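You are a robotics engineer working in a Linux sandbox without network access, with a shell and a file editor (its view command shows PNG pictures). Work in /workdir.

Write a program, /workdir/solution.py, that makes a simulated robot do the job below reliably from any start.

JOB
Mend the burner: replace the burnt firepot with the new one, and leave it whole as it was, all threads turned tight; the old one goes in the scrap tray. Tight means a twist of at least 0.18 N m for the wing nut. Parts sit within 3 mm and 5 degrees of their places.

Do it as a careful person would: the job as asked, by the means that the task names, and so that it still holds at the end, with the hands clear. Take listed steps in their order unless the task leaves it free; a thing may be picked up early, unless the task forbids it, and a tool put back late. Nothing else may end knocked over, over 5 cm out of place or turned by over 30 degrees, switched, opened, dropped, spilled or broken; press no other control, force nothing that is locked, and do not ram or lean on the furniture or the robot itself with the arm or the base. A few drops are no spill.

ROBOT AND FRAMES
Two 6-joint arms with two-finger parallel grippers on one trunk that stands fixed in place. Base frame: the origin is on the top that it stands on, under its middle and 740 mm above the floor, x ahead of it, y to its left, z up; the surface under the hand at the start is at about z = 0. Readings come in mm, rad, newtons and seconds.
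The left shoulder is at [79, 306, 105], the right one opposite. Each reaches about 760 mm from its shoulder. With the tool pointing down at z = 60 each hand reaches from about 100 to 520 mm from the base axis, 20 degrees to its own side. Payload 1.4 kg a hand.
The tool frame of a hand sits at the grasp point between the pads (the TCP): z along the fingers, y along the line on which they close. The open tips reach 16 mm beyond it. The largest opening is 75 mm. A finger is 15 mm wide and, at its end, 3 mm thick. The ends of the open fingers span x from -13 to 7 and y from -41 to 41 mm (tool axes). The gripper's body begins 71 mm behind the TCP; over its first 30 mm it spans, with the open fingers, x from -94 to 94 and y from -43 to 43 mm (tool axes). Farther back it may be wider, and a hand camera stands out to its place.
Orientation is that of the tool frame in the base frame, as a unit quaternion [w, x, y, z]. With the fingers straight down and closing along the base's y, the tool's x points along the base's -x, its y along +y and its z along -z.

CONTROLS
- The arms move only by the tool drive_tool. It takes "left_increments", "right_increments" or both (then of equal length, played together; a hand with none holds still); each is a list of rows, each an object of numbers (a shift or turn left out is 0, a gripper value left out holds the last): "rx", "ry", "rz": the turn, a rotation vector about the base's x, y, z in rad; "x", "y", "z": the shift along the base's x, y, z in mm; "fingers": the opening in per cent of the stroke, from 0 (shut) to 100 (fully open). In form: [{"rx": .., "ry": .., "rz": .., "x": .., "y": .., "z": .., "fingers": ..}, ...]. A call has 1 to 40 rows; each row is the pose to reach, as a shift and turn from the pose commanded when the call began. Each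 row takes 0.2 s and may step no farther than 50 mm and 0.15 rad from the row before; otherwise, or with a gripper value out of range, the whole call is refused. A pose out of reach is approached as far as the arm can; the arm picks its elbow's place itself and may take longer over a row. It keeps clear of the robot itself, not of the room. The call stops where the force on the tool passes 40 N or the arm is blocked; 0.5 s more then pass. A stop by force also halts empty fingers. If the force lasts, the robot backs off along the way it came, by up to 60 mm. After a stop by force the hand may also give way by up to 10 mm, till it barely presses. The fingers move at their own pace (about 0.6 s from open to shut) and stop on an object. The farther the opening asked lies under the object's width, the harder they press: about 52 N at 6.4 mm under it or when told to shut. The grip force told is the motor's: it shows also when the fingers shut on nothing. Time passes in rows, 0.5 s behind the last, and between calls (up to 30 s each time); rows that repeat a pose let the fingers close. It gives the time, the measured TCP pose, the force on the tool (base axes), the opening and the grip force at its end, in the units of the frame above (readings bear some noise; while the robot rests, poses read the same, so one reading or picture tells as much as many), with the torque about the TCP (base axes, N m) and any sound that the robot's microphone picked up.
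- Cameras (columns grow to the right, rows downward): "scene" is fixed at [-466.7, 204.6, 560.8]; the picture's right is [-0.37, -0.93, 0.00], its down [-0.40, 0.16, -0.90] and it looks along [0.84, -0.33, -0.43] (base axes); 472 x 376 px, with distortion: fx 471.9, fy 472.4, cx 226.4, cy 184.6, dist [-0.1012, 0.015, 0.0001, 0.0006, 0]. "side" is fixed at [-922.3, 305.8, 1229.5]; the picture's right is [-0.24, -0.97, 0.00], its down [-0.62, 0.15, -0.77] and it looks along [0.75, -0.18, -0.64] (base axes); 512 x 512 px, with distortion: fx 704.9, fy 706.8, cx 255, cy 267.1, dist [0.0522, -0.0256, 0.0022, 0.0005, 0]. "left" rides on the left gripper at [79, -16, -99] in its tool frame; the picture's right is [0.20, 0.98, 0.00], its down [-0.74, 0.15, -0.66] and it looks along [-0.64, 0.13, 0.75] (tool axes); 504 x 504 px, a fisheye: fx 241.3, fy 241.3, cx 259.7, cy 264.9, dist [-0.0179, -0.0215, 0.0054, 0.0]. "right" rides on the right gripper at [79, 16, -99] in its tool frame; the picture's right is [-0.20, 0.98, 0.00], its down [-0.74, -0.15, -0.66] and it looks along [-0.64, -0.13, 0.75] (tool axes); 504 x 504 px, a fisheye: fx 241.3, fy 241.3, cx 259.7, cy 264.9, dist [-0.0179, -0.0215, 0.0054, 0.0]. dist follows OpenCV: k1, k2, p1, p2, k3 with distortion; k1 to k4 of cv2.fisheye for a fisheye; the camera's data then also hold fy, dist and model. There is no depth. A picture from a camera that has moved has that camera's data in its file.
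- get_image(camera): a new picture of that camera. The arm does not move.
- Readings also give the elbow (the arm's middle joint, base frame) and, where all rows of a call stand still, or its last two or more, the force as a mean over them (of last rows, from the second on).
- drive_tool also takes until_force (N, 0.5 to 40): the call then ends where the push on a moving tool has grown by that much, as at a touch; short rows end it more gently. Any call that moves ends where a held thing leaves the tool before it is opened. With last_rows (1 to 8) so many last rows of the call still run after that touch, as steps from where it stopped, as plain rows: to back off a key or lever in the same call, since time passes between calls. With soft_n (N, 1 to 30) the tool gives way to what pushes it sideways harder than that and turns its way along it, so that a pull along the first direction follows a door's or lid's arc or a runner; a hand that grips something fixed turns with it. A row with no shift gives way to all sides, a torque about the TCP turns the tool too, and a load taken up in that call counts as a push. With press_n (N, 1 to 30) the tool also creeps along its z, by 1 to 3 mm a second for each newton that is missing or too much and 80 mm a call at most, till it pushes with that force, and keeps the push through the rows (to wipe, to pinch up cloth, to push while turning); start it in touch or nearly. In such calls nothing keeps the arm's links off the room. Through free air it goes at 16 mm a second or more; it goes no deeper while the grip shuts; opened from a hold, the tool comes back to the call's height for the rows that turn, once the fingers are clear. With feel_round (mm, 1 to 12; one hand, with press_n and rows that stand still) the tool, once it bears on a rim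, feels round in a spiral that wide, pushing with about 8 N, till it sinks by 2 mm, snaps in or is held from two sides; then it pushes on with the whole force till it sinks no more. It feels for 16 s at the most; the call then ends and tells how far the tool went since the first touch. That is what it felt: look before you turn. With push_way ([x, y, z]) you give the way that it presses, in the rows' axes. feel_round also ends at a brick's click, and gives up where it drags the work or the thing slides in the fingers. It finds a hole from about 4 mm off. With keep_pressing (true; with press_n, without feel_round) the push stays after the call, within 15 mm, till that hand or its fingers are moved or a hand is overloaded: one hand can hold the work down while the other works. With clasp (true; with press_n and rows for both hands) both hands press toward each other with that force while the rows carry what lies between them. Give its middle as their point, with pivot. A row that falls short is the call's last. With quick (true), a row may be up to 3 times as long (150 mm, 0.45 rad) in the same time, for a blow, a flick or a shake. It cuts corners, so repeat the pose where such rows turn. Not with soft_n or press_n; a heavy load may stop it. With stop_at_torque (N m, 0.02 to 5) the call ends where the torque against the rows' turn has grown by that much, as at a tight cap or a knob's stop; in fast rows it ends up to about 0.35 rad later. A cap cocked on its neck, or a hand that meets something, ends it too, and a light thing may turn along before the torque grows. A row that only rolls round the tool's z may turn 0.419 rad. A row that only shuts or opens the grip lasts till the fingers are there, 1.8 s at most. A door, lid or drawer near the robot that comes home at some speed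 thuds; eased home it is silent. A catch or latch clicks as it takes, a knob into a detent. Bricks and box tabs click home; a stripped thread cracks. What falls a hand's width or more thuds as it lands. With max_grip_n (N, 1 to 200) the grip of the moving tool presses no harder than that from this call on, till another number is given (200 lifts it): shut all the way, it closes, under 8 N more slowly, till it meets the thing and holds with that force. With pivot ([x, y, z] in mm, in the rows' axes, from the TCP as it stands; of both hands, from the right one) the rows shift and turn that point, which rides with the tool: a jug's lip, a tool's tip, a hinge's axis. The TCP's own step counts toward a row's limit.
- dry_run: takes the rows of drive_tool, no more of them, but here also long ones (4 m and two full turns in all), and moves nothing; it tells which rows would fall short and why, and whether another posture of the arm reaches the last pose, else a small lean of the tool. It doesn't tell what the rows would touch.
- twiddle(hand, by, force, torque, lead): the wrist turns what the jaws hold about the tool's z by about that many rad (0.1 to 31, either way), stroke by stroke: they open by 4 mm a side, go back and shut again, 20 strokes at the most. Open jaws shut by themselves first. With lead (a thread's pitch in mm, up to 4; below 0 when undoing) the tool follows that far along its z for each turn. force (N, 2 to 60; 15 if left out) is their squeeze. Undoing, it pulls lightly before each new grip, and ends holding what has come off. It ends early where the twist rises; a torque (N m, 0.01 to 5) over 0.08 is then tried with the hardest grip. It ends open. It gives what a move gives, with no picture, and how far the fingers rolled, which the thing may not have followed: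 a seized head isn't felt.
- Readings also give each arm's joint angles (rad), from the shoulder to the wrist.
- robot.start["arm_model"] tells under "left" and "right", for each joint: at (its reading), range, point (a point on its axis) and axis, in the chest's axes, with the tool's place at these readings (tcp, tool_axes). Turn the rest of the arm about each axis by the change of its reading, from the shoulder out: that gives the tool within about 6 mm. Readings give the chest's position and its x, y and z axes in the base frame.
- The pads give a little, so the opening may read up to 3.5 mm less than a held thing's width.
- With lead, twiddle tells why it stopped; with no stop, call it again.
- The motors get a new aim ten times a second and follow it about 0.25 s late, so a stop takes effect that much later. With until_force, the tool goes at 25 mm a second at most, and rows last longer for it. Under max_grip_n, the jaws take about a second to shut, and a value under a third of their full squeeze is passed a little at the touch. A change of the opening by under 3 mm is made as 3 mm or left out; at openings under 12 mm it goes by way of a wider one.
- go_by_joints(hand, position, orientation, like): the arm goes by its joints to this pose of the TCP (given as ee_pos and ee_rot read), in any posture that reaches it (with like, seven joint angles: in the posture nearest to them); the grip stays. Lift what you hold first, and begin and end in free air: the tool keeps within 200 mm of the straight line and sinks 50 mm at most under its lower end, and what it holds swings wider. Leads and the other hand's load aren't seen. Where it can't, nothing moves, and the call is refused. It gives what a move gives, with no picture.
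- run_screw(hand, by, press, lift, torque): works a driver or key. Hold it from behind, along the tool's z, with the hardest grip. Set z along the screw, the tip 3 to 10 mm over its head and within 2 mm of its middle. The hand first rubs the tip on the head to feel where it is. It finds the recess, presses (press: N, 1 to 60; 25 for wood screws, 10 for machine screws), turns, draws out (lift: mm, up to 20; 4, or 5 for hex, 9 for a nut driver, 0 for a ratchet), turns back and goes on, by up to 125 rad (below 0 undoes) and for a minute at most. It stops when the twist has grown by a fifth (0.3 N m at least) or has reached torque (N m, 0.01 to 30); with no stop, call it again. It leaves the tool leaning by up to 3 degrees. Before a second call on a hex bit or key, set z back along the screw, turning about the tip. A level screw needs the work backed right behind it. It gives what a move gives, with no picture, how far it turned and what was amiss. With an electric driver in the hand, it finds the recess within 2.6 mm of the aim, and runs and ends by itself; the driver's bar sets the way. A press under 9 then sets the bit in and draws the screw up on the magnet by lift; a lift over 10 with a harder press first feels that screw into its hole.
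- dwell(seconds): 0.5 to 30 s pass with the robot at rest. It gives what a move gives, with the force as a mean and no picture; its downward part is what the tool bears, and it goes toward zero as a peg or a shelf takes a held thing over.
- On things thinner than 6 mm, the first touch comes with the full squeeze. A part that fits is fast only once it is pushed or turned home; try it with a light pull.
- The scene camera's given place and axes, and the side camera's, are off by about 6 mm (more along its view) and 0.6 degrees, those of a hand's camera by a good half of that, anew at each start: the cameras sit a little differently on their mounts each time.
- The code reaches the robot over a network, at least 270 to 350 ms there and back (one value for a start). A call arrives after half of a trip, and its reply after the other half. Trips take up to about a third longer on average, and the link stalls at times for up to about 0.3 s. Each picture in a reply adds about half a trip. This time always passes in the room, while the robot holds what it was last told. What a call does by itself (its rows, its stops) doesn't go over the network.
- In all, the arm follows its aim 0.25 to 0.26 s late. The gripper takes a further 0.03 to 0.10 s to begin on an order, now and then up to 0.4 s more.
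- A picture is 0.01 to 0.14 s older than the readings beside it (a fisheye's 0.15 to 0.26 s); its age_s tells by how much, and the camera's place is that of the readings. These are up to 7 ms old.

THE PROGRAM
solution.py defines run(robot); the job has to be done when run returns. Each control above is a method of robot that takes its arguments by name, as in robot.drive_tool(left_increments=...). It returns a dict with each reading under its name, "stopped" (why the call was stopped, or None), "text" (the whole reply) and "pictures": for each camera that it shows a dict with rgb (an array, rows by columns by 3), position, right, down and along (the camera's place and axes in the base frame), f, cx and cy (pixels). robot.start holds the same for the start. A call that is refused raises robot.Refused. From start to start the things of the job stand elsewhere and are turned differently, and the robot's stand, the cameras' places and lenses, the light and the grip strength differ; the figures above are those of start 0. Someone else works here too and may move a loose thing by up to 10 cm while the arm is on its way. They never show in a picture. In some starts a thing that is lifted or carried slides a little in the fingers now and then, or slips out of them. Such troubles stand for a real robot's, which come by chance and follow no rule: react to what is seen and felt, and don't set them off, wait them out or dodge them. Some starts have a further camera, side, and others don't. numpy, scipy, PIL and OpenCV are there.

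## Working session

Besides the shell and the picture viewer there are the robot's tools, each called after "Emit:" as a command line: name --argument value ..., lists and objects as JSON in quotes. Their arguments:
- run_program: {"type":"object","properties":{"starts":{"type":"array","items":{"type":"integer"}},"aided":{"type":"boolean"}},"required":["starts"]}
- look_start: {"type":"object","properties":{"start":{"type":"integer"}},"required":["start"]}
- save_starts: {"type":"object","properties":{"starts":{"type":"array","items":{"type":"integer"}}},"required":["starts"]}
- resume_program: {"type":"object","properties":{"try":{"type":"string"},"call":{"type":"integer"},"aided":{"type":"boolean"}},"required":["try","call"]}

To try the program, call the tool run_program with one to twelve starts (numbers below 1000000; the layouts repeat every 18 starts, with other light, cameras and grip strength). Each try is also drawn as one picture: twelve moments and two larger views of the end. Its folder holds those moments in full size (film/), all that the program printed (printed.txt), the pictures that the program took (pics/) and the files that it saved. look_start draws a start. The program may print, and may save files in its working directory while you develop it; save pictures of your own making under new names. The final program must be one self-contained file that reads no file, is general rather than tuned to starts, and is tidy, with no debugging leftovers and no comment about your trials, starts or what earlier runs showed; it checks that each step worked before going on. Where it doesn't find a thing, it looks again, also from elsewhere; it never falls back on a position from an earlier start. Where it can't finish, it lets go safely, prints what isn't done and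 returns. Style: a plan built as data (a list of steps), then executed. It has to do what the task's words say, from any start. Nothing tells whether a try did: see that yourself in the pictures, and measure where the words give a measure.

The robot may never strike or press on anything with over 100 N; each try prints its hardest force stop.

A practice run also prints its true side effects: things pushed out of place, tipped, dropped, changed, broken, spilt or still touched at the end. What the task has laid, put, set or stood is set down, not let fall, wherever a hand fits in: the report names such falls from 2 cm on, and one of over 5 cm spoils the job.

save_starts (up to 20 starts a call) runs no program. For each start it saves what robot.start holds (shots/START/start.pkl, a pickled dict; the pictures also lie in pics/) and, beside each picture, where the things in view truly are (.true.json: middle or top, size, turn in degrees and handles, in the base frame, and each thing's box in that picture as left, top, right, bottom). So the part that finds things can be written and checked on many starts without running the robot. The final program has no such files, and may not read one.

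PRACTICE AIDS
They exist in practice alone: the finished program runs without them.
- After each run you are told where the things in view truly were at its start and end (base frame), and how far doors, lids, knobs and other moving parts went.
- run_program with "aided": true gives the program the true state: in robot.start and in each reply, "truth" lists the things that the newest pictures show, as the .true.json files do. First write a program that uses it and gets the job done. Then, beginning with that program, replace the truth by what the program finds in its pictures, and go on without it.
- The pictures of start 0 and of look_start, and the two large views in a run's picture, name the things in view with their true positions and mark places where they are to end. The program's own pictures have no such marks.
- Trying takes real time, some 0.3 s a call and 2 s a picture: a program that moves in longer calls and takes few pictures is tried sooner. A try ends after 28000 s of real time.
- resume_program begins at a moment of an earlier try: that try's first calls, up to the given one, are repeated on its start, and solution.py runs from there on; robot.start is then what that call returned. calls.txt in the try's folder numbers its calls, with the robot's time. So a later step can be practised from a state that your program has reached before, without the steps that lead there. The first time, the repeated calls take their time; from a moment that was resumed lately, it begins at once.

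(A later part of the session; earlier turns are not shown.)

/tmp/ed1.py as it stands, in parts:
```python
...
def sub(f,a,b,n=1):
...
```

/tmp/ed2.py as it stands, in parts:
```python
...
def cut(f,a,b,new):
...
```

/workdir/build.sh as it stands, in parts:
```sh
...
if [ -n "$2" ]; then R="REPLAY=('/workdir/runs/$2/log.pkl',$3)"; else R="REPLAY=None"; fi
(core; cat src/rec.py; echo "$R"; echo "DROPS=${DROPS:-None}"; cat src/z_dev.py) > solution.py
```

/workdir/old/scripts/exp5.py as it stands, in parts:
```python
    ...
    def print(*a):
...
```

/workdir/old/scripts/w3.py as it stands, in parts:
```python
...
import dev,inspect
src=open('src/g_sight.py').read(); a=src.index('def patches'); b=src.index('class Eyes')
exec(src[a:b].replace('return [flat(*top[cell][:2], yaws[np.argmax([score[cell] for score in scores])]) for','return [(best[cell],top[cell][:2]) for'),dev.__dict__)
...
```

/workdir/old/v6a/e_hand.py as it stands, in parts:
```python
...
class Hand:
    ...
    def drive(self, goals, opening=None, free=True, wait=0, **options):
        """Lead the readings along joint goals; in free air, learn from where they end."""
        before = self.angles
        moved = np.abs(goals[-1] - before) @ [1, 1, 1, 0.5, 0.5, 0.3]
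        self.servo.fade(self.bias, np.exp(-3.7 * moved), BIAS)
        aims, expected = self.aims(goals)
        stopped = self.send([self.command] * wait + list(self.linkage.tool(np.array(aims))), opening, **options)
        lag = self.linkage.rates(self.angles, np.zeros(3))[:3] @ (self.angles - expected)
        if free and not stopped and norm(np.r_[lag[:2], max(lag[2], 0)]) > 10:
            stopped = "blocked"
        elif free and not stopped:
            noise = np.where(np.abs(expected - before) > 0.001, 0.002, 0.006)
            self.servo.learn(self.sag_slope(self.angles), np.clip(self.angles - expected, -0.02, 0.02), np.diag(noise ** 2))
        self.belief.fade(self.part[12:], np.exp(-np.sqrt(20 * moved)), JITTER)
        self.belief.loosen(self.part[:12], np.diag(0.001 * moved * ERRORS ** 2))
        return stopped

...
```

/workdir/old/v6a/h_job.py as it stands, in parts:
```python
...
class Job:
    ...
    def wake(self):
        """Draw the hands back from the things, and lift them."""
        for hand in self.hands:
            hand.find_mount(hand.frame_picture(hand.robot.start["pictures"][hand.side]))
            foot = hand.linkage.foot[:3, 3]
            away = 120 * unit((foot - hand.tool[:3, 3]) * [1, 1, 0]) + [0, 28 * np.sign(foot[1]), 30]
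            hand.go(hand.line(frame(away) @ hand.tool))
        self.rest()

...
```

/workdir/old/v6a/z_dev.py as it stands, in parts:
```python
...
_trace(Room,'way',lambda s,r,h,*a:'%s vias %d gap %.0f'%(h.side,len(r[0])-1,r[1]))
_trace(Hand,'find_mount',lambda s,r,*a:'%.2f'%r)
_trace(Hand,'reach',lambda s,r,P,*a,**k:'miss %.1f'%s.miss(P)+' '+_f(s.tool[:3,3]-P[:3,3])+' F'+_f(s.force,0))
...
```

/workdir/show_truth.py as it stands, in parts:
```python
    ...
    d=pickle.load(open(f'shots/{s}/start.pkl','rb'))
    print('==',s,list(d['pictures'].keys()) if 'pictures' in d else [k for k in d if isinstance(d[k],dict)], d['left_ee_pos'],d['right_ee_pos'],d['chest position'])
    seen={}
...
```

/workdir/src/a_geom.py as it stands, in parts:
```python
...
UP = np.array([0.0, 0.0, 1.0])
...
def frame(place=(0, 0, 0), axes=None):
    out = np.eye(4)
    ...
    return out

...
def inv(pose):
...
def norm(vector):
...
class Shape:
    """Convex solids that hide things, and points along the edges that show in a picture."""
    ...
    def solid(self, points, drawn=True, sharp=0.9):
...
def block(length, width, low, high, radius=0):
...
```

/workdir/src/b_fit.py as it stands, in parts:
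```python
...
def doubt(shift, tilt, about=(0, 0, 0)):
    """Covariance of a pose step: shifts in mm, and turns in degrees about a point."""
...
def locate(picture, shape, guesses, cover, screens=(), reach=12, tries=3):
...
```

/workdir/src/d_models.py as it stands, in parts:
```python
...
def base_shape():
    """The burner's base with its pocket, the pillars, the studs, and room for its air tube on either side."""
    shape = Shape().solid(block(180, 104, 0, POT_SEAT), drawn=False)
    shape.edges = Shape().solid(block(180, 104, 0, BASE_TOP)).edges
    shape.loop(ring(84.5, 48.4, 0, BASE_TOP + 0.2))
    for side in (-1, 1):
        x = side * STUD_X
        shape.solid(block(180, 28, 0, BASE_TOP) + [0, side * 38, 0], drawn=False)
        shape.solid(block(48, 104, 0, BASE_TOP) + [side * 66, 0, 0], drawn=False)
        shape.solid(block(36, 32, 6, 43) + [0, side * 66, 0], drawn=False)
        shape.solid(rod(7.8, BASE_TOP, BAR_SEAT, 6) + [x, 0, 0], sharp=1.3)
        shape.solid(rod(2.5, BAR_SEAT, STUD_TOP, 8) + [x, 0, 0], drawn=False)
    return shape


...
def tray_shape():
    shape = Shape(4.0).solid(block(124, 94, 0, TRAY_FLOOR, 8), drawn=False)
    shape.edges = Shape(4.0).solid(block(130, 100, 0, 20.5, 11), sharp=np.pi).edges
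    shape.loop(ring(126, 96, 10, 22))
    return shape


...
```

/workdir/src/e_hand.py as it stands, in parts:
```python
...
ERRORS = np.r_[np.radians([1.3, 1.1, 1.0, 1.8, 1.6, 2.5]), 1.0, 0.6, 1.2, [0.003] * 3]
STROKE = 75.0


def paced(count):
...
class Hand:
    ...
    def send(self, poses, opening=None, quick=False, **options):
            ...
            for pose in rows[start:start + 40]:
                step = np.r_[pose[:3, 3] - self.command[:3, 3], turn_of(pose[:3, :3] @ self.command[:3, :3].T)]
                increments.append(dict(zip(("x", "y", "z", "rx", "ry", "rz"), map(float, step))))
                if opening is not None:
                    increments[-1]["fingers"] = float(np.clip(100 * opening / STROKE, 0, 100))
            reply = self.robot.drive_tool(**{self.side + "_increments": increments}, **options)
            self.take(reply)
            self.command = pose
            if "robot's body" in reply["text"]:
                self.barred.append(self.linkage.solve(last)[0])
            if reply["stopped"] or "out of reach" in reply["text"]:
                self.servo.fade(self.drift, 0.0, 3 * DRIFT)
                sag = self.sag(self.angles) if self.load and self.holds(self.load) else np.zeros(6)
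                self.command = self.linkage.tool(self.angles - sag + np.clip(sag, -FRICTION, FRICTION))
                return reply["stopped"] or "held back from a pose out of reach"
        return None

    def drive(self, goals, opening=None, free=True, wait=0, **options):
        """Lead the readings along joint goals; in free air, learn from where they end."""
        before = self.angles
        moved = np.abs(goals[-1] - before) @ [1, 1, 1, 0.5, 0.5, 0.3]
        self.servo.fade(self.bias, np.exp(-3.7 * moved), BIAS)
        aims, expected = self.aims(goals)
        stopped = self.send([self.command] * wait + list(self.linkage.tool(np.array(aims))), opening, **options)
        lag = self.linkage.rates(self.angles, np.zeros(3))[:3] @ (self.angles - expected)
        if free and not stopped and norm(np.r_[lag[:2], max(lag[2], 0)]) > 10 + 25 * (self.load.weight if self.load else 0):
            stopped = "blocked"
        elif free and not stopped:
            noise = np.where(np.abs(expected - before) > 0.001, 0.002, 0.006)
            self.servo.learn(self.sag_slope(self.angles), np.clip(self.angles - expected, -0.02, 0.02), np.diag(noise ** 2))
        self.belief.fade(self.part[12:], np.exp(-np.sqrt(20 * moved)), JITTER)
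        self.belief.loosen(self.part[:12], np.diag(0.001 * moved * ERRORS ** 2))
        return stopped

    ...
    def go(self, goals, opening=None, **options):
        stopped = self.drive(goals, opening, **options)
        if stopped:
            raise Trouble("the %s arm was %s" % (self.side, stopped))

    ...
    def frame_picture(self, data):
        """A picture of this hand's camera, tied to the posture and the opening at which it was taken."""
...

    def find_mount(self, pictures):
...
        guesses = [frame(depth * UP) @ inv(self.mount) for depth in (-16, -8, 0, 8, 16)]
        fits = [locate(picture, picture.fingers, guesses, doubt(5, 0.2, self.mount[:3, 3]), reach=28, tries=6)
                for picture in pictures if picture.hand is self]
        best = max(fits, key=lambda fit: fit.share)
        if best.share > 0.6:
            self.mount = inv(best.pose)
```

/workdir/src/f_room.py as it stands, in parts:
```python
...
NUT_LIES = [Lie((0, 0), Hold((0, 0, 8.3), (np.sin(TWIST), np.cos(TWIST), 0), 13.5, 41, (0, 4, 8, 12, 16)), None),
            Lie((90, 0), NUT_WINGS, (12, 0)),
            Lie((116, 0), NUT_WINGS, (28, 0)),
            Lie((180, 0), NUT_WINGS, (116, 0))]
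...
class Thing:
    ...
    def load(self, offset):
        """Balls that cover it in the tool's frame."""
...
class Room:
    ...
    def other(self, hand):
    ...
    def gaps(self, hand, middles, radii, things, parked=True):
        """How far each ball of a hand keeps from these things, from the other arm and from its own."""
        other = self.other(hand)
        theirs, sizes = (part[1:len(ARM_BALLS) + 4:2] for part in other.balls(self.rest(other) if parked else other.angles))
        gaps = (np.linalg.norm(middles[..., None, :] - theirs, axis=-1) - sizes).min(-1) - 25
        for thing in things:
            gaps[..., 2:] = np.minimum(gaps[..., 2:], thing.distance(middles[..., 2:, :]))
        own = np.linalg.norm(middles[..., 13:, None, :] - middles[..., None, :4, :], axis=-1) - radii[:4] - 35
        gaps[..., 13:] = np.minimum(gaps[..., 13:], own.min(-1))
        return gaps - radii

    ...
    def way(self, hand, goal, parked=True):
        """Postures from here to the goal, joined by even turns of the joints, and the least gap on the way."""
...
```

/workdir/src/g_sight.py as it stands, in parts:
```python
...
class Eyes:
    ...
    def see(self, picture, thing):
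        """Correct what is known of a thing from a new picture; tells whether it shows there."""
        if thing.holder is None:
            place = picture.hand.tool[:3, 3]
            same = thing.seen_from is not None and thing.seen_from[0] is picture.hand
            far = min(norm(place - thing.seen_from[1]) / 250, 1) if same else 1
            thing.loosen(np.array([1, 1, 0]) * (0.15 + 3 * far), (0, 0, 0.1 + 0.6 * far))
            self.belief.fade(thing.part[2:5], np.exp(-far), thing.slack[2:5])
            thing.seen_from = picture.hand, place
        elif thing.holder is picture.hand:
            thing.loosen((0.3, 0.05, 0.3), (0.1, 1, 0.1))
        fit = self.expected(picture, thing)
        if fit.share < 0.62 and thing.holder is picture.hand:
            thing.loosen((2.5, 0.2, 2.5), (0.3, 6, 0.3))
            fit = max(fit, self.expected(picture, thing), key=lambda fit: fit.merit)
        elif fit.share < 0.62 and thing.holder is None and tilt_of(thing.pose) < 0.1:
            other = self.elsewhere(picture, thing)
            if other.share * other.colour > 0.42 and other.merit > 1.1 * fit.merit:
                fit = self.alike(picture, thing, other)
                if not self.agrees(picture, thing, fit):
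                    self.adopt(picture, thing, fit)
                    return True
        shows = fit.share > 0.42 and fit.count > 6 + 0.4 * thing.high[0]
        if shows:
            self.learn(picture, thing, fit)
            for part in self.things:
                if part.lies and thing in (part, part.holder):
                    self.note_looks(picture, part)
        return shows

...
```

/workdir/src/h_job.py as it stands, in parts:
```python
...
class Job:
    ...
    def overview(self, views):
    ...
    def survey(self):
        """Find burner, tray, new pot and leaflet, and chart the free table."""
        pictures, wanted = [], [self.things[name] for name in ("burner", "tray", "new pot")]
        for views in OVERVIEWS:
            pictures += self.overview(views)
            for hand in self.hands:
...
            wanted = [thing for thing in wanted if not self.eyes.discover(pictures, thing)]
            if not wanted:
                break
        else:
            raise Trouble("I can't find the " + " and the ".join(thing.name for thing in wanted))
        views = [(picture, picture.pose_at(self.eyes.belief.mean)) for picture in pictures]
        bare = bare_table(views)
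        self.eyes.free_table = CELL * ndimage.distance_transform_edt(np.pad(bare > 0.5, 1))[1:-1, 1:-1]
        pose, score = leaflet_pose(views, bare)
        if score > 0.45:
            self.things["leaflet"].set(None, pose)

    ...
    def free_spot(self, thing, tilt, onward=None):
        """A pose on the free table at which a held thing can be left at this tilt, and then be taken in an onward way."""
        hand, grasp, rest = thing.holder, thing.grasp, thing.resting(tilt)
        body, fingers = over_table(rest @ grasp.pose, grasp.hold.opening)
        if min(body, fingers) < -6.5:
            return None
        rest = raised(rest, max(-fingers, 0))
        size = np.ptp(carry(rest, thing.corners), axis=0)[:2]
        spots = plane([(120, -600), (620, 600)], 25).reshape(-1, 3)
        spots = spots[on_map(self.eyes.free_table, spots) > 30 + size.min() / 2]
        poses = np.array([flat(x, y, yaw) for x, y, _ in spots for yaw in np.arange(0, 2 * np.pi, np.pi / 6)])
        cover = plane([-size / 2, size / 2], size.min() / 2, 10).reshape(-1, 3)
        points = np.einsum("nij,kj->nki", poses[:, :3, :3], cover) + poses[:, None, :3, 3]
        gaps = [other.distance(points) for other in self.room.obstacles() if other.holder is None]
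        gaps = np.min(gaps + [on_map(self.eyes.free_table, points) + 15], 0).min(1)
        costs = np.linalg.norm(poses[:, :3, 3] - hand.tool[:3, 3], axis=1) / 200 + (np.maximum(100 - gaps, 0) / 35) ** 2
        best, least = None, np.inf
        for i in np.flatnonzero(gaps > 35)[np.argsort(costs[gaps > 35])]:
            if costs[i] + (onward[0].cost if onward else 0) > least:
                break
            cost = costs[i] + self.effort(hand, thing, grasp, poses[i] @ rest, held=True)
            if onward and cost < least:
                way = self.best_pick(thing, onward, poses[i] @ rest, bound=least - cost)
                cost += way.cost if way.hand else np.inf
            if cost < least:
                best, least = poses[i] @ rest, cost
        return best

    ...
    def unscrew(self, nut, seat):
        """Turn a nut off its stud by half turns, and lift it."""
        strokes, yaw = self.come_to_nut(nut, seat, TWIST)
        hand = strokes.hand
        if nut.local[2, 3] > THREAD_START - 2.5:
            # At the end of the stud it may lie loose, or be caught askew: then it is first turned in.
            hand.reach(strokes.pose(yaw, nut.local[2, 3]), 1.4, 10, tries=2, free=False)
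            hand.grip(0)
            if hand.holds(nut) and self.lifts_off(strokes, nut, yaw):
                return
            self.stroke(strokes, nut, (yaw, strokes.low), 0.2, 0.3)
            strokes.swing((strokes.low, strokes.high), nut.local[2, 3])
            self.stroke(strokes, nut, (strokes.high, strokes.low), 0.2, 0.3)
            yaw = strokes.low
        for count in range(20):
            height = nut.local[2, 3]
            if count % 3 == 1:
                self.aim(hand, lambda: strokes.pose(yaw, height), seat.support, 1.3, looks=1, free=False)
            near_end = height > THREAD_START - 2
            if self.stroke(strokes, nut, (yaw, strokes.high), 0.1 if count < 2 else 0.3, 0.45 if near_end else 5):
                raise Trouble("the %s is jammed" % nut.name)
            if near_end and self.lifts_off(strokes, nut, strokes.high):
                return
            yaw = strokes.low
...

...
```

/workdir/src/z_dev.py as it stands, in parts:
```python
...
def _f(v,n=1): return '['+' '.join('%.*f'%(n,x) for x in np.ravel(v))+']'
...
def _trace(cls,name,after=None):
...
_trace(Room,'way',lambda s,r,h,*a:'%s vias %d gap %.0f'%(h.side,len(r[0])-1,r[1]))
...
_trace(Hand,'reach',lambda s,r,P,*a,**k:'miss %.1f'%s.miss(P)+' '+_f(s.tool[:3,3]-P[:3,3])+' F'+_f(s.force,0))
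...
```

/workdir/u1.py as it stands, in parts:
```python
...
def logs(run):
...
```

View /workdir/pics/z.png

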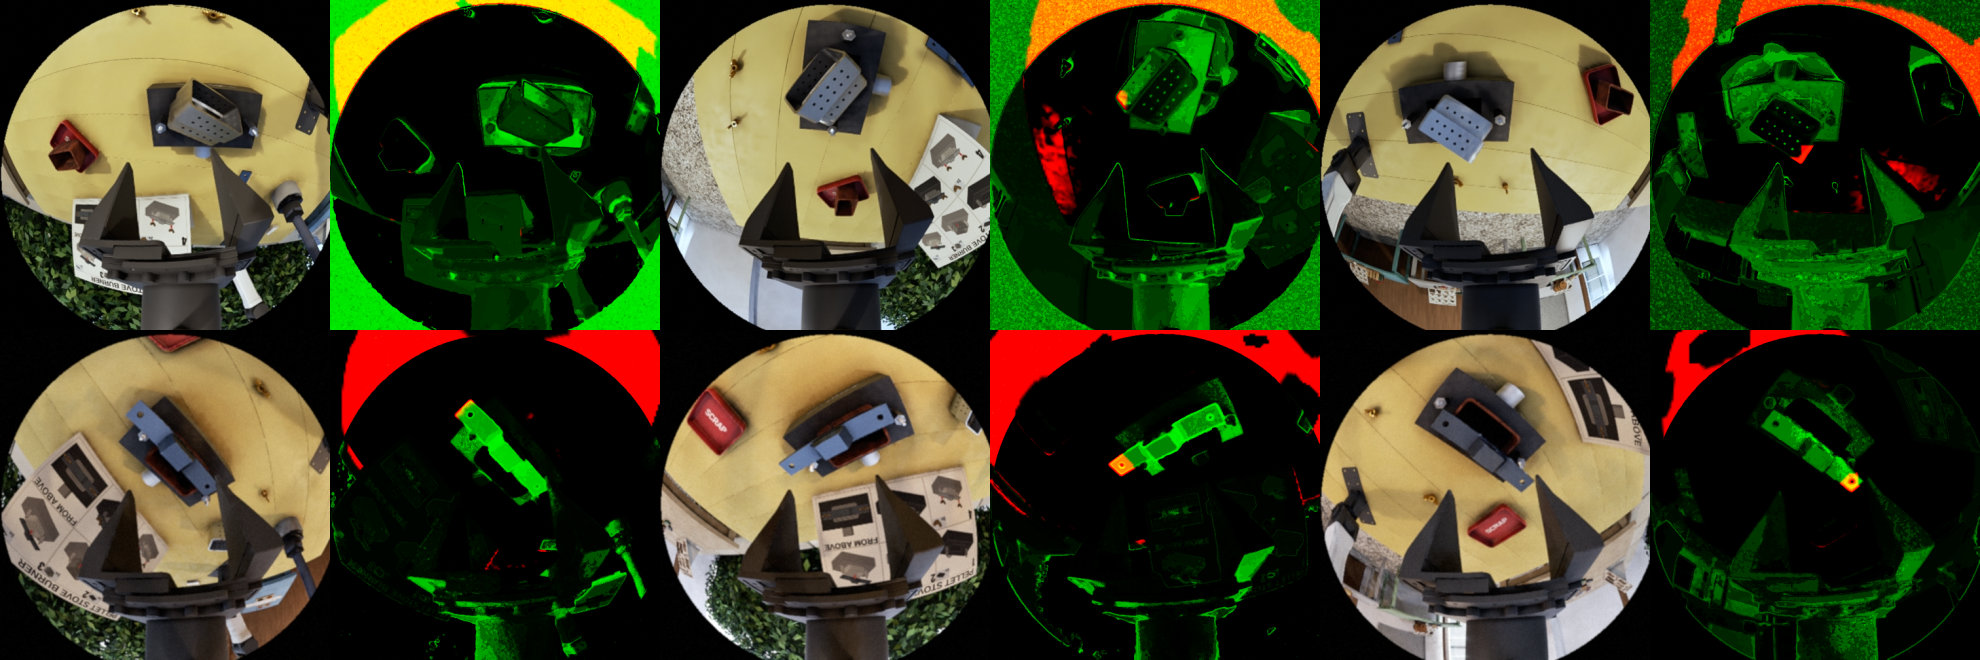

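```bash
cd /workdir; pkill -f replay.py; cp -r src old/v6a 2>/dev/null; cat > /tmp/e20.py <<'EOF'
import sys; sys.path.insert(0,'/tmp')
from ed1 import sub
from ed2 import cut
E='e_hand.py'; H='h_job.py'; G='g_sight.py'; F='f_room.py'; Z='z_dev.py'
cut(E,'    def find_mount(',None,'''    def find_mount(self, pictures):
        """Set the camera's place on the hand from the picture that shows the fingers best."""
        pictures = [self.frame_picture(self.robot.start["pictures"][self.side])] + pictures
        guesses = [frame(depth * UP) @ inv(self.mount) for depth in (-16, -8, 0, 8, 16)]
        fits = [locate(picture, picture.fingers, guesses, doubt(5, 0.2, self.mount[:3, 3]), reach=28, tries=6)
                for picture in pictures if picture.hand is self]
        best = max(fits, key=lambda fit: fit.share)
        if best.share > 0.6:
            self.mount = inv(best.pose)
''')
sub(H,'''            hand.find_mount(hand.frame_picture(hand.robot.start["pictures"][hand.side]))
''','')
sub(H,'''            pictures += self.overview(views)
            wanted =''','''            pictures += self.overview(views)
            for hand in self.hands:
                hand.find_mount(pictures)
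            wanted =''')
sub(Z,"""_trace(Hand,'find_mount',lambda s,r,*a:'%.2f'%r)""","""_trace(Hand,'find_mount',lambda s,r,*a:_f(s.mount[:3,3]))""")
sub(E,'''max(lag[2], 0)]) > 10:''','''max(lag[2], 0)]) > 10 + 25 * (self.load.weight if self.load else 0):''')
EOF
./py /tmp/e20.py; grep -n "blocked" runs/015*/notes.txt | head -20; grep -n -B12 -A6 "jammed" runs/015_start59/notes.txt | cut -c1-200 | head -60
```

```text
runs/015_start37/notes.txt:299:275 669     !! Trouble('the left arm was blocked')
runs/015_start37/notes.txt:306:278 678    !! Trouble('the left arm was blocked')
runs/015_start37/notes.txt:313:280 680    !! Trouble('the left arm was blocked')
runs/015_start37/notes.txt:320:282 683    !! Trouble('the left arm was blocked')
runs/015_start37/notes.txt:327:284 686    !! Trouble('the left arm was blocked')
runs/015_start37/notes.txt:334:286 689    !! Trouble('the left arm was blocked')
runs/015_start37/notes.txt:341:288 695    !! Trouble('the left arm was blocked')
runs/015_start49/notes.txt:299:261 624    !! Trouble('the right arm was blocked')
runs/015_start49/notes.txt:306:263 626    !! Trouble('the right arm was blocked')
runs/015_start49/notes.txt:313:265 629    !! Trouble('the right arm was blocked')
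runs/015_start49/notes.txt:320:267 632    !! Trouble('the right arm was blocked')
runs/015_start49/notes.txt:327:269 634    !! Trouble('the right arm was blocked')
111-94 247     see burner OK ex0.68/417/c0 d [0.1 -0.1 -0.4 0.0 0.1 0.1] at [384.2 -108.0 1.0 -32.4 0.1] err [0 -1 1 -0] tilt0 
112-95 247    see second nut OK ex0.66/38/c1 d [-0.0 0.1 -0.8 -0.0 0.0 1.0] loc [68.0 0.1 86.2 1.0 0.0] err [-1 -1 1 1] tilt0 
113-95 247    set_nut 86.22 gap 55.3 tq 0.05 F[-2 0 0] err [-1 -1 1 1] tilt0 
114-95 247    come_to right burner 35
115-95 247     way right vias 0 gap 23 
116-97 251     see burner OK ex0.81/415/c0 d [-0.8 -0.3 -0.0 -0.1 0.1 -0.1] at [384.0 -108.1 1.1 -32.5 0.1] err [-0 -1 1 -0] tilt0 
117-97 251    aim right burner 1.50
118-99 254     reach miss 1.5 [-0.8 -1.1 -0.9] F[-0 -0 -0] 
119-100 254     see burner OK ex0.82/463/c0 d [0.5 -0.0 0.1 -0.0 -0.0 0.0] at [384.2 -108.1 1.0 -32.4 0.1] err [0 -1 1 -0] tilt0 
120-101 256   reach miss 1.2 [0.1 -0.3 -2.1] F[2 1 -0] 
121-102 258   STOP right stopped in row 4 (right hand): the held thing left the tool; the commanded pose is now the F [1 -0 0] tq0.12
122-102 258   set_nut 87.36 gap 13.2 tq 0.12 F[1 -0 0] err [-1 -2 2 -54] tilt0 
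123:102 258   !! Trouble('the second nut is jammed')
124-102 258 recover
125-105 263 take_off second nut
126-105 263  unscrew second nut
127-105 263   come_to_nut second nut 0.26
128-105 263    ways r2.1/4 r2.1/4 r2.4/8 
129-105 263    come_to right burner 65 55.00
```

```bash
cd /workdir; grep -n "held back\|TESTDROP\|!!" runs/015_start43/notes.txt | cut -c1-170 | head -30; n=$(grep -n "held back" runs/015_start43/notes.txt | head -1 | cut -d: -f1); sed -n "$((n-12)),$((n+25))p" runs/015_start43/notes.txt | cut -c1-170; cat w6.py | head -30
```

```text
172:136 387     TESTDROP second nut [239.3 184.0 138.0 45.9 2.5] in burner [103.7 14.6 137.5 -41.8 2.6]
173:138 390     !! Trouble('the left arm was test drop')
218:180 481     !! Trouble("the second nut didn't come to stand")
254:208 557    TESTDROP bar [239.1 346.3 126.4 136.7 4.7] in burner [264.2 20.7 125.0 48.5 4.9]
255:210 561    !! Trouble('the left arm was test drop')
287:240 636     TESTDROP old pot [251.2 88.2 62.5 88.2 0.2] in burner [0.8 -0.8 59.6 -0.3 0.3]
288:242 640     !! Trouble("the old pot didn't come along")
472:410 889      TESTDROP first nut [226.2 -123.5 39.2 -174.5 0.6] in burner [-208.1 22.0 37.7 96.9 0.4]
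473:412 892      !! Trouble('the left arm was test drop')
594:574 1213    TESTDROP second nut [230.1 252.7 101.7 -75.7 6.1] in burner [163.8 26.3 98.5 -164.6 5.8]
595:576 1216    !! Trouble('the left arm was test drop')
625:599 1272        STOP left held back from a pose out of reach F [0 1 0] tq-0.07
626:599 1272        !! Trouble('the left arm was held back from a pose out of reach')
638:605 1291       STOP right held back from a pose out of reach F [-1 -12 -2] tq0.06
639:605 1291       !! Trouble('the right arm was held back from a pose out of reach')
650:610 1300       STOP right held back from a pose out of reach F [-1 -2 -2] tq-0.01
651:610 1300       !! Trouble('the right arm was held back from a pose out of reach')
653:613 1304  STOP right held back from a pose out of reach F [1 6 1] tq-0.02
654:613 1304  !! Trouble('the right arm was held back from a pose out of reach')
664:614 1306       STOP right held back from a pose out of reach F [2 4 2] tq-0.01
665:614 1306       !! Trouble('the right arm was held back from a pose out of reach')
676:618 1312       STOP right held back from a pose out of reach F [1 1 -1] tq-0.01
677:618 1312       !! Trouble('the right arm was held back from a pose out of reach')
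679:621 1316  STOP right held back from a pose out of reach F [1 -2 -2] tq-0.02
680:621 1316  !! Trouble('the right arm was held back from a pose out of reach')
684:622 1318   STOP right held back from a pose out of reach F [2 -2 -2] tq0.01
685:622 1318   !! Trouble('the right arm was held back from a pose out of reach')
594 1255   track_down second nut True reach 70 [182.6 295.1 11.6 -36.0 116.0] inb [195 86 2] lie (116, 0) err [20 7 -0 -3] tilt116 cpu4.5
594 1255  start_thread second nut
594 1255   fetch second nut
594 1255    ways r3.5/71 r3.8/74 l4.5/71 
594 1255    take second nut
594 1255     ways r0.0/116 r0.0/116 r0.9/128 
594 1255     pick second nut
594 1255      come_to left second nut 57 54
594 1255       way right vias 0 gap 52 
596 1267       way left vias 0 gap -8 
598 1270       see second nut OK ex0.72/39/c2 d [-1.3 4.8 6.1 -0.1 0.9 -0.3] at [177.2 289.8 13.0 -35.1 115.9] err [14 2 1 -2] tilt116 
598 1270      aim left second nut 1.80
599 1272        STOP left held back from a pose out of reach F [0 1 0] tq-0.07
599 1272        !! Trouble('the left arm was held back from a pose out of reach')
599 1272 recover
602 1278 screw_on second nut
602 1278  start_thread second nut
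602 1278   fetch second nut
602 1278    ways l3.5/71 l3.8/74 r4.5/71 
602 1278    take second nut
602 1278     ways l0.0/116 l0.0/116 l0.9/128 
602 1278     pick second nut
602 1278      come_to right second nut 57 44.56
602 1278       way left vias 2 gap 3 
604 1284       way right vias 0 gap 1 
605 1291       STOP right held back from a pose out of reach F [-1 -12 -2] tq0.06
605 1291       !! Trouble('the right arm was held back from a pose out of reach')
605 1291 recover
608 1296 screw_on second nut
608 1296  start_thread second nut
608 1296   fetch second nut
608 1296    ways r3.5/71 r3.8/74 l4.5/71 
608 1296    take second nut
608 1296     ways r0.0/116 r0.0/116 r0.9/128 
608 1296     pick second nut
608 1296      come_to right second nut 57 44.56
609 1298       way right vias 2 gap -15 
610 1300       STOP right held back from a pose out of reach F [-1 -2 -2] tq-0.01
from u1 import *
class R:
    def __init__(s,start): s.start=start
_s={}
def seen(run):
    if run not in _s: _s[run]=pickle.load(open(f'/workdir/runs/{run}/seen.pkl','rb'))
    return _s[run]
def restore(job,st):
    B=job.eyes.belief; B.mean=st['mean'].copy()
    if 'cover' in st: B.cover=st['cover'].copy()
    H={h.side:h for h in job.hands}
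    for k,v in st['hands'].items():
        for a,b in v.items():
            if a!='sag': setattr(H[k],a,b if a!='load' else job.things.get(b))
    for n,v in st['things'].items():
        t=job.things[n]; t.set(H.get(v['holder']) or job.things.get(v['holder']),v['local'],1.5,1); t.found=v['found']; t.lie=t.lies[v.get('lie',0)] if t.lies else None
def make(run,upto):
    L=logs(run); job=Job(R(L[0][2])); H={h.side:h for h in job.hands}
    for s in seen(run)['seen']:
        if s['i']>upto: break
        if s['share']<.42: continue
        restore(job,s['state']); p=H[s['side']].frame_picture(L[s['i']][2]['pictures'][s['side']])
        for part in job.things.values():
            if part.lies and job.things[s['name']] in (part,part.holder): job.eyes.note_looks(p,part)
    return job
def pics(job,run,idx):
    L=logs(run); H={h.side:h for h in job.hands}; out=[]
    for i in idx:
        s=[s for s in seen(run)['seen'] if s['i']==i][0]; restore(job,s['state']); out.append(H[s['side']].frame_picture(L[i][2]['pictures'][s['side']]))
    return out
```

```bash
cd /workdir; cat > /tmp/q1.py <<'EOF'
from w6 import *
L=logs('015_start43')
for i in (599,605,610,613,614,618):
    n,k,r=L[i]; t=r['text']; j=t.find('out of reach'); print(i,n,list(k),len(k.get('left_increments',k.get('right_increments',[]))),'|',t[max(0,j-150):j+330].replace('\n',' '))
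    print('   ',np.round(r['left_ee_pos']),np.round(r['right_ee_pos']),np.round(r['left_joint angles'],2),np.round(r['right_joint angles'],2))
EOF
./py /tmp/q1.py | cut -c1-640
```

```text
599 drive_tool ['left_increments'] 2 | t_finger_gap: 54.0 left_grasp_force: 0.1 left_joint angles: [-0.29, -0.316, 0.0, 2.389, 1.318, 1.414, 0.63] left_elbow: [1.0, 282.1, 355.9] left hand out of reach, approached as far as the arm can: row 1 (row 1: the arm would meet the robot's body; short by 10.0 mm and 0.017 rad) right_ee_pos: [271.1, -333.4, 314.2] right_ee_rot: [0.314, 0.074, 0.946, -0.027] right_force: [1.6, 0.6, 1.8] right_ft_torque: [-0.04, -0.05, -0.02] right_finger_gap: 74.7 right_grasp_force: 0.1 righ
    [160. 276.  72.] [ 271. -333.  314.] [-0.29 -0.32  0.    2.39  1.32  1.41  0.63] [-0.15 -0.35  0.    1.37  1.49  1.58  0.  ]
605 drive_tool ['right_increments', 'quick'] 26 | nger_gap: 44.6 right_grasp_force: 0.2 right_joint angles: [1.4, 0.787, 0.0, 0.997, 0.681, 1.566, -0.108] right_elbow: [95.0, -96.0, 291.1] right hand out of reach, approached as far as the arm can: row 26 (row 26: the arm would meet the other arm; short by 4.0 mm and 0.0 rad) right joints allow a turn about the tool's z of: [2.094, 0.0] chest position: [0.1, -0.0, 105.1] chest axes: [[1.0, 0.0, 0.0], [0.0, 1.0, 0.0], [0.0, 0.0, 1.0]]
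    [272. 330. 309.] [162. 266.  83.] [-0.15 -0.35  0.    1.38  1.48  1.56  0.  ] [ 1.4   0.79  0.    1.    0.68  1.57 -0.11]
610 drive_tool ['right_increments', 'quick'] 29 | er_gap: 44.6 right_grasp_force: 0.1 right_joint angles: [1.405, 0.843, 0.0, 0.723, 0.915, 1.573, -0.122] right_elbow: [95.9, -85.9, 280.8] right hand out of reach, approached as far as the arm can: row 1 (row 1: the arm would meet the other arm; short by 7.0 mm and 0.0 rad) right joints allow a turn about the tool's z of: [2.094, -0.175] chest position: [0.1, -0.0, 105.1] chest axes: [[1.0, 0.0, 0.0], [0.0, 1.0, 0.0], [0.0, 0.0, 1.0]]
    [272. 330. 310.] [161. 266. 125.] [-0.15 -0.35  0.    1.38  1.48  1.56  0.  ] [ 1.4   0.84  0.    0.72  0.92  1.57 -0.12]
613 drive_tool ['right_increments'] 7 | nger_gap: 64.5 right_grasp_force: 0.1 right_joint angles: [1.4, 0.834, 0.0, 0.738, 0.904, 1.581, -0.126] right_elbow: [97.0, -88.1, 281.9] right hand out of reach, approached as far as the arm can: row 1 (row 1: the arm would meet the other arm; short by 12.0 mm and 0.017 rad) right joints allow a turn about the tool's z of: [2.094, -0.175] chest position: [0.1, -0.0, 105.1] chest axes: [[1.0, 0.0, 0.0], [0.0, 1.0, 0.0], [0.0, 0.0, 1.0]]
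    [272. 330. 310.] [165. 265. 127.] [-0.15 -0.35  0.    1.38  1.48  1.56  0.  ] [ 1.4   0.83  0.    0.74  0.9   1.58 -0.13]
614 drive_tool ['right_increments', 'quick'] 27 | nger_gap: 64.5 right_grasp_force: 0.1 right_joint angles: [1.4, 0.834, 0.0, 0.738, 0.904, 1.581, -0.126] right_elbow: [97.0, -88.1, 281.9] right hand out of reach, approached as far as the arm can: row 1 (row 1: the arm would meet the other arm; short by 24.0 mm and 0.035 rad) right joints allow a turn about the tool's z of: [2.094, -0.175] chest position: [0.1, -0.0, 105.1] chest axes: [[1.0, 0.0, 0.0], [0.0, 1.0, 0.0], [0.0, 0.0, 1.0]]
    [272. 330. 310.] [165. 265. 127.] [-0.15 -0.35  0.    1.38  1.48  1.56  0.  ] [ 1.4   0.83  0.    0.74  0.9   1.58 -0.13]
618 drive_tool ['right_increments', 'quick'] 29 | er_gap: 44.5 right_grasp_force: 0.0 right_joint angles: [1.401, 0.834, 0.0, 0.735, 0.906, 1.578, -0.126] right_elbow: [96.0, -86.9, 281.9] right hand out of reach, approached as far as the arm can: row 1 (row 1: the arm would meet the other arm; short by 20.0 mm and 0.017 rad) right joints allow a turn about the tool's z of: [2.094, -0.175] chest position: [0.1, -0.0, 105.1] chest axes: [[1.0, 0.0, 0.0], [0.0, 1.0, 0.0], [0.0, 0.0, 1.0]]
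    [272. 330. 310.] [163. 266. 127.] [-0.15 -0.35  0.    1.38  1.48  1.56  0.  ] [ 1.4   0.83  0.    0.74  0.91  1.58 -0.13]
```

```bash
cd /workdir; cat > /tmp/e21.py <<'EOF'
import sys; sys.path.insert(0,'/tmp')
from ed1 import sub
from ed2 import cut
E='e_hand.py'; H='h_job.py'; G='g_sight.py'; F='f_room.py'; Z='z_dev.py'; D='d_models.py'
sub(E,'STROKE = 75.0\n','STROKE = 75.0\nHELD_BACK = "held back from a pose out of reach"\n')
sub(E,'or "held back from a pose out of reach"','or HELD_BACK')
sub(E,'''            if "robot's body" in reply["text"]:''','''            if "would meet" in reply["text"]:''')
sub(E,'''        stopped = self.drive(goals, opening, **options)
        if stopped:
            raise''','''        way = [self.angles] + goals
        stopped = self.drive(goals, opening, **options)
        if stopped is HELD_BACK:
            self.drive(way[np.abs(np.array(goals) - self.angles).max(1).argmin()::-1][:5], free=False)
        if stopped:
            raise''')
sub(F,'- sizes).min(-1) - 25','- sizes).min(-1) - 42')
sub(H,'''        best, least = None, np.inf
        for i in np.flatnonzero(gaps > 35)''','''        for other in self.hands:
            costs += np.maximum(260 - np.linalg.norm((poses - other.linkage.foot)[:, :2, 3], axis=1), 0) / 25
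        best, least = None, np.inf
        for i in np.flatnonzero(gaps > 35)''')
sub(H,'"the %s is jammed"','''"the %s doesn't turn"''')
sub(G,'shows = fit.share > 0.42 and','shows = fit.share > (0.36 if thing.lies is NUT_LIES else 0.42) and')
sub(D,'''    shape.edges = Shape(4.0).solid(block(130, 100, 0, 20.5, 11)''','''    for side in (-1, 1):
        shape.solid(block(112, 2, 0, 21) + [0, side * 47.5, 0], drawn=False)
        shape.solid(block(2, 82, 0, 21) + [side * 62.5, 0, 0], drawn=False)
    shape.edges = Shape(4.0).solid(block(130, 100, 0, 20.5, 11)''')
EOF
./py /tmp/e21.py; n=$(grep -n "fit_in new pot" runs/015_start46/notes.txt | head -1 | cut -d: -f1); sed -n "$n,\$p" runs/015_start46/notes.txt | grep -n "lower\|seated\|taken\|see new pot\|fit_in" | head -64 | cut -c1-175
```

```text
1:326 730 fit_in new pot
10:329 738      see new pot OK ex0.81/155/c0 d [-0.7 -0.1 4.3 0.1 0.2 0.3] at [427.1 286.8 1.6 66.6 0.2] err [19 -10 2 -1] tilt0 
13:333 742      see new pot OK ex0.79/173/c0 d [0.2 0.2 -0.3 0.1 0.0 0.1] at [427.3 287.0 1.4 66.7 0.1] err [19 -10 1 -1] tilt0 
16:338 747      see new pot OK ex0.79/208/c0 d [-0.2 -0.9 -0.3 0.2 -0.1 -0.0] at [428.0 286.5 1.1 66.6 0.1] err [20 -10 1 -1] tilt0 
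18:341 750      see new pot OK ex0.79/209/c0 d [0.3 0.2 0.5 0.1 0.0 0.0] at [428.1 286.6 1.4 66.7 0.1] err [20 -10 1 -1] tilt0 
19:343 753     taken left gap 53.8 lean 0 
20:345 756     see new pot OK ex0.75/177/c0 d [-0.2 0.0 0.0 0.2 -0.1 0.1] loc [0.4 0.0 52.9 -0.2 0.2 -0.1] err [20 -10 2 -2] tilt0 
23:348 764   see new pot OK ex0.76/179/c0 d [-0.0 0.1 -0.0 0.1 0.0 0.1] loc [0.4 0.1 53.0 -0.3 0.3 -0.2] err [19 -2 4 -0] tilt0 
27:351 767   see new pot OK ex0.74/175/c0 d [-0.0 0.0 -0.0 0.0 0.0 0.0] loc [0.4 0.1 53.0 -0.4 0.3 -0.2] err [19 -4 2 -1] tilt1 
32:358 774   see new pot OK ex0.74/174/c0 d [0.1 0.0 -0.0 0.0 -0.1 0.0] loc [0.3 0.2 53.0 -0.4 0.2 -0.2] err [20 -5 2 -1] tilt0 
35:362 778   see new pot OK ex0.74/174/c0 d [-0.1 0.0 0.0 0.0 0.1 0.0] loc [0.4 0.2 53.0 -0.4 0.2 -0.2] err [20 -5 2 -2] tilt0 
37:364 781  lower 25.0 F[2 -0 9] 
38:365 781  see new pot OK ex0.78/172/c0 d [-0.0 0.0 0.0 0.0 -0.0 0.0] loc [0.4 0.2 53.0 -0.4 0.2 -0.2] err [21 -5 3 -2] tilt0 
40:365 781  seated False [-0.6 -1.4 24.6 0.2 0.1] 
43:370 786   see new pot OK ex0.74/174/c0 d [0.1 0.0 0.0 0.0 -0.1 0.0] loc [0.3 0.2 52.9 -0.4 0.1 -0.2] err [20 -4 2 -1] tilt0 
45:372 789  lower 24.9 F[4 1 9] 
46:373 789  see new pot OK ex0.77/170/c0 d [-0.3 0.0 0.1 0.0 0.3 -0.0] loc [0.6 0.2 52.9 -0.4 0.4 -0.2] err [21 -5 3 -2] tilt0 
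48:373 789  seated False [-0.4 -1.3 24.7 0.2 0.3] 
51:377 793   see new pot OK ex0.76/181/c0 d [0.3 0.0 -0.1 -0.0 -0.2 0.0] loc [0.3 0.2 52.9 -0.4 0.2 -0.2] err [19 -5 3 -1] tilt0 
54:380 796   see new pot OK ex0.75/176/c0 d [0.1 0.0 -0.1 -0.0 -0.0 0.0] loc [0.2 0.2 53.0 -0.4 0.1 -0.2] err [20 -5 3 -1] tilt0 
56:382 799  lower 24.6 F[-0 1 8] 
57:383 799  see new pot OK ex0.73/172/c0 d [-0.1 0.0 0.0 0.0 0.1 -0.0] loc [0.3 0.2 53.0 -0.5 0.2 -0.2] err [20 -4 3 -1] tilt0 
59:383 799  seated False [1.0 -0.5 24.5 0.4 0.3] 
62:387 803   see new pot OK ex0.74/174/c0 d [0.1 0.0 -0.0 0.0 -0.1 -0.0] loc [0.2 0.2 53.0 -0.5 0.1 -0.2] err [20 -5 3 -1] tilt1 
64:389 806  lower 24.2 F[1 -2 7] 
65:390 806  see new pot OK ex0.78/170/c0 d [-0.3 -0.0 0.1 -0.0 0.2 0.0] loc [0.5 0.2 52.9 -0.5 0.3 -0.2] err [20 -4 3 -1] tilt0 
67:390 806  seated False [-0.5 -1.0 24.5 0.2 0.2] 
70:396 812   see new pot OK ex0.76/178/c0 d [0.2 -0.0 -0.0 -0.0 -0.1 0.0] loc [0.3 0.2 52.9 -0.5 0.2 -0.2] err [20 -5 3 -1] tilt0 
73:400 816   see new pot OK ex0.75/177/c0 d [-0.2 -0.0 0.0 -0.0 0.1 0.0] loc [0.5 0.2 52.9 -0.4 0.3 -0.2] err [19 -4 2 -2] tilt0 
76:404 820   see new pot OK ex0.73/173/c0 d [0.0 -0.0 0.0 0.0 -0.0 -0.0] loc [0.5 0.2 52.9 -0.4 0.3 -0.2] err [20 -5 3 -1] tilt0 
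79:406 822   see new pot OK ex0.76/180/c0 d [0.1 0.0 -0.0 0.0 -0.1 0.0] loc [0.4 0.2 52.9 -0.4 0.2 -0.2] err [20 -4 3 -1] tilt0 
81:408 825  lower 24.4 F[1 -3 10] 
82:409 825  see new pot OK ex0.77/171/c0 d [-0.3 -0.0 0.1 -0.0 0.2 0.0] loc [0.6 0.2 52.8 -0.4 0.4 -0.2] err [21 -5 3 -2] tilt0 
84:409 825  seated False [0.4 1.4 24.6 0.0 0.3] 
87:413 829   see new pot OK ex0.78/185/c0 d [0.2 0.0 -0.1 0.0 -0.1 -0.0] loc [0.4 0.2 52.9 -0.4 0.3 -0.2] err [21 -5 3 -1] tilt1 
89:415 832  lower 24.0 F[2 1 7] 
90:416 832  see new pot OK ex0.77/169/c0 d [-0.2 -0.0 -0.0 -0.0 0.2 0.0] loc [0.6 0.2 52.9 -0.4 0.4 -0.2] err [21 -4 2 -2] tilt0 
92:416 832  seated False [-0.9 -1.2 24.5 0.0 0.4] 
95:420 836   see new pot OK ex0.77/180/c0 d [0.2 0.0 -0.1 0.0 -0.1 -0.0] loc [0.4 0.2 53.0 -0.4 0.3 -0.2] err [20 -4 3 -2] tilt0 
97:422 840  lower 24.0 F[1 2 9] 
98:423 840  see new pot OK ex0.78/183/c0 d [0.0 -0.0 -0.0 0.0 -0.0 0.0] loc [0.4 0.2 53.0 -0.4 0.3 -0.2] err [20 -5 2 -2] tilt0 
100:423 840  seated False [1.5 0.3 24.3 -0.0 0.2] 
103:428 845   see new pot OK ex0.74/175/c0 d [-0.2 -0.0 0.0 -0.0 0.1 0.0] loc [0.5 0.2 52.9 -0.4 0.4 -0.2] err [20 -5 3 -1] tilt0 
105:430 848  lower 24.6 F[1 -3 9] 
106:431 848  see new pot OK ex0.80/174/c0 d [0.0 -0.0 0.0 -0.0 -0.0 -0.0] loc [0.5 0.2 52.9 -0.4 0.4 -0.2] err [20 -4 3 -2] tilt0 
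108:431 848  seated False [-1.7 0.1 24.8 -0.1 0.1] 
111:434 854 fit_in new pot
115:436 855   see new pot OK ex0.79/185/c0 d [0.1 0.0 -0.0 0.0 -0.1 0.0] loc [0.4 0.2 52.9 -0.4 0.3 -0.2] err [19 -4 2 -1] tilt2 
119:439 858   see new pot OK ex0.75/178/c0 d [-0.1 -0.0 -0.0 -0.0 0.0 -0.0] loc [0.5 0.2 52.9 -0.4 0.3 -0.2] err [20 -4 3 -1] tilt0 
123:441 860   see new pot OK ex0.76/180/c0 d [0.1 0.0 -0.0 0.0 -0.1 -0.0] loc [0.4 0.2 53.0 -0.5 0.3 -0.2] err [19 -5 3 -2] tilt0 
126:444 863   see new pot OK ex0.77/180/c0 d [-0.1 0.0 0.0 0.0 0.0 0.0] loc [0.4 0.3 52.9 -0.5 0.3 -0.2] err [20 -5 2 -1] tilt0 
129:449 868   see new pot OK ex0.75/176/c0 d [-0.0 0.0 0.0 0.0 0.0 0.0] loc [0.5 0.3 52.9 -0.5 0.3 -0.2] err [20 -4 3 -1] tilt1 
131:455 876  lower 0.8 F[1 0 5] 
132:456 876  see new pot OK ex0.85/162/c0 d [-0.2 -0.0 0.1 -0.0 0.1 0.0] loc [0.6 0.3 52.8 -0.5 0.4 -0.2] err [21 -5 3 -2] tilt0 
134:456 876  seated True [-1.1 -0.2 0.7 0.1 0.2] 
136:460 881  see new pot OK ex0.87/174/c0 d [-0.3 0.1 0.3 0.1 0.2 0.1] loc [-1.3 -0.1 22.7 0.1 0.2] err [21 -5 2 -2] tilt0 
137:460 881  seated True [-1.3 -0.1 0.7 0.1 0.2] 
138:461 884 fit_in bar
153:473 900     taken left gap 23.5 lean 1 
170:491 925  lower -0.0 F[2 -0 6] 
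173:492 925  seated True [-0.1 -1.0 0.2 0.1 0.2] 
176:496 930  seated True [-0.1 -0.9 0.3 0.2 0.2] 
193:506 946      taken left gap 13.2 lean 0 
256:645 1182  seated True [-0.0 0.2 0.1 -161.0 0.0] 
```

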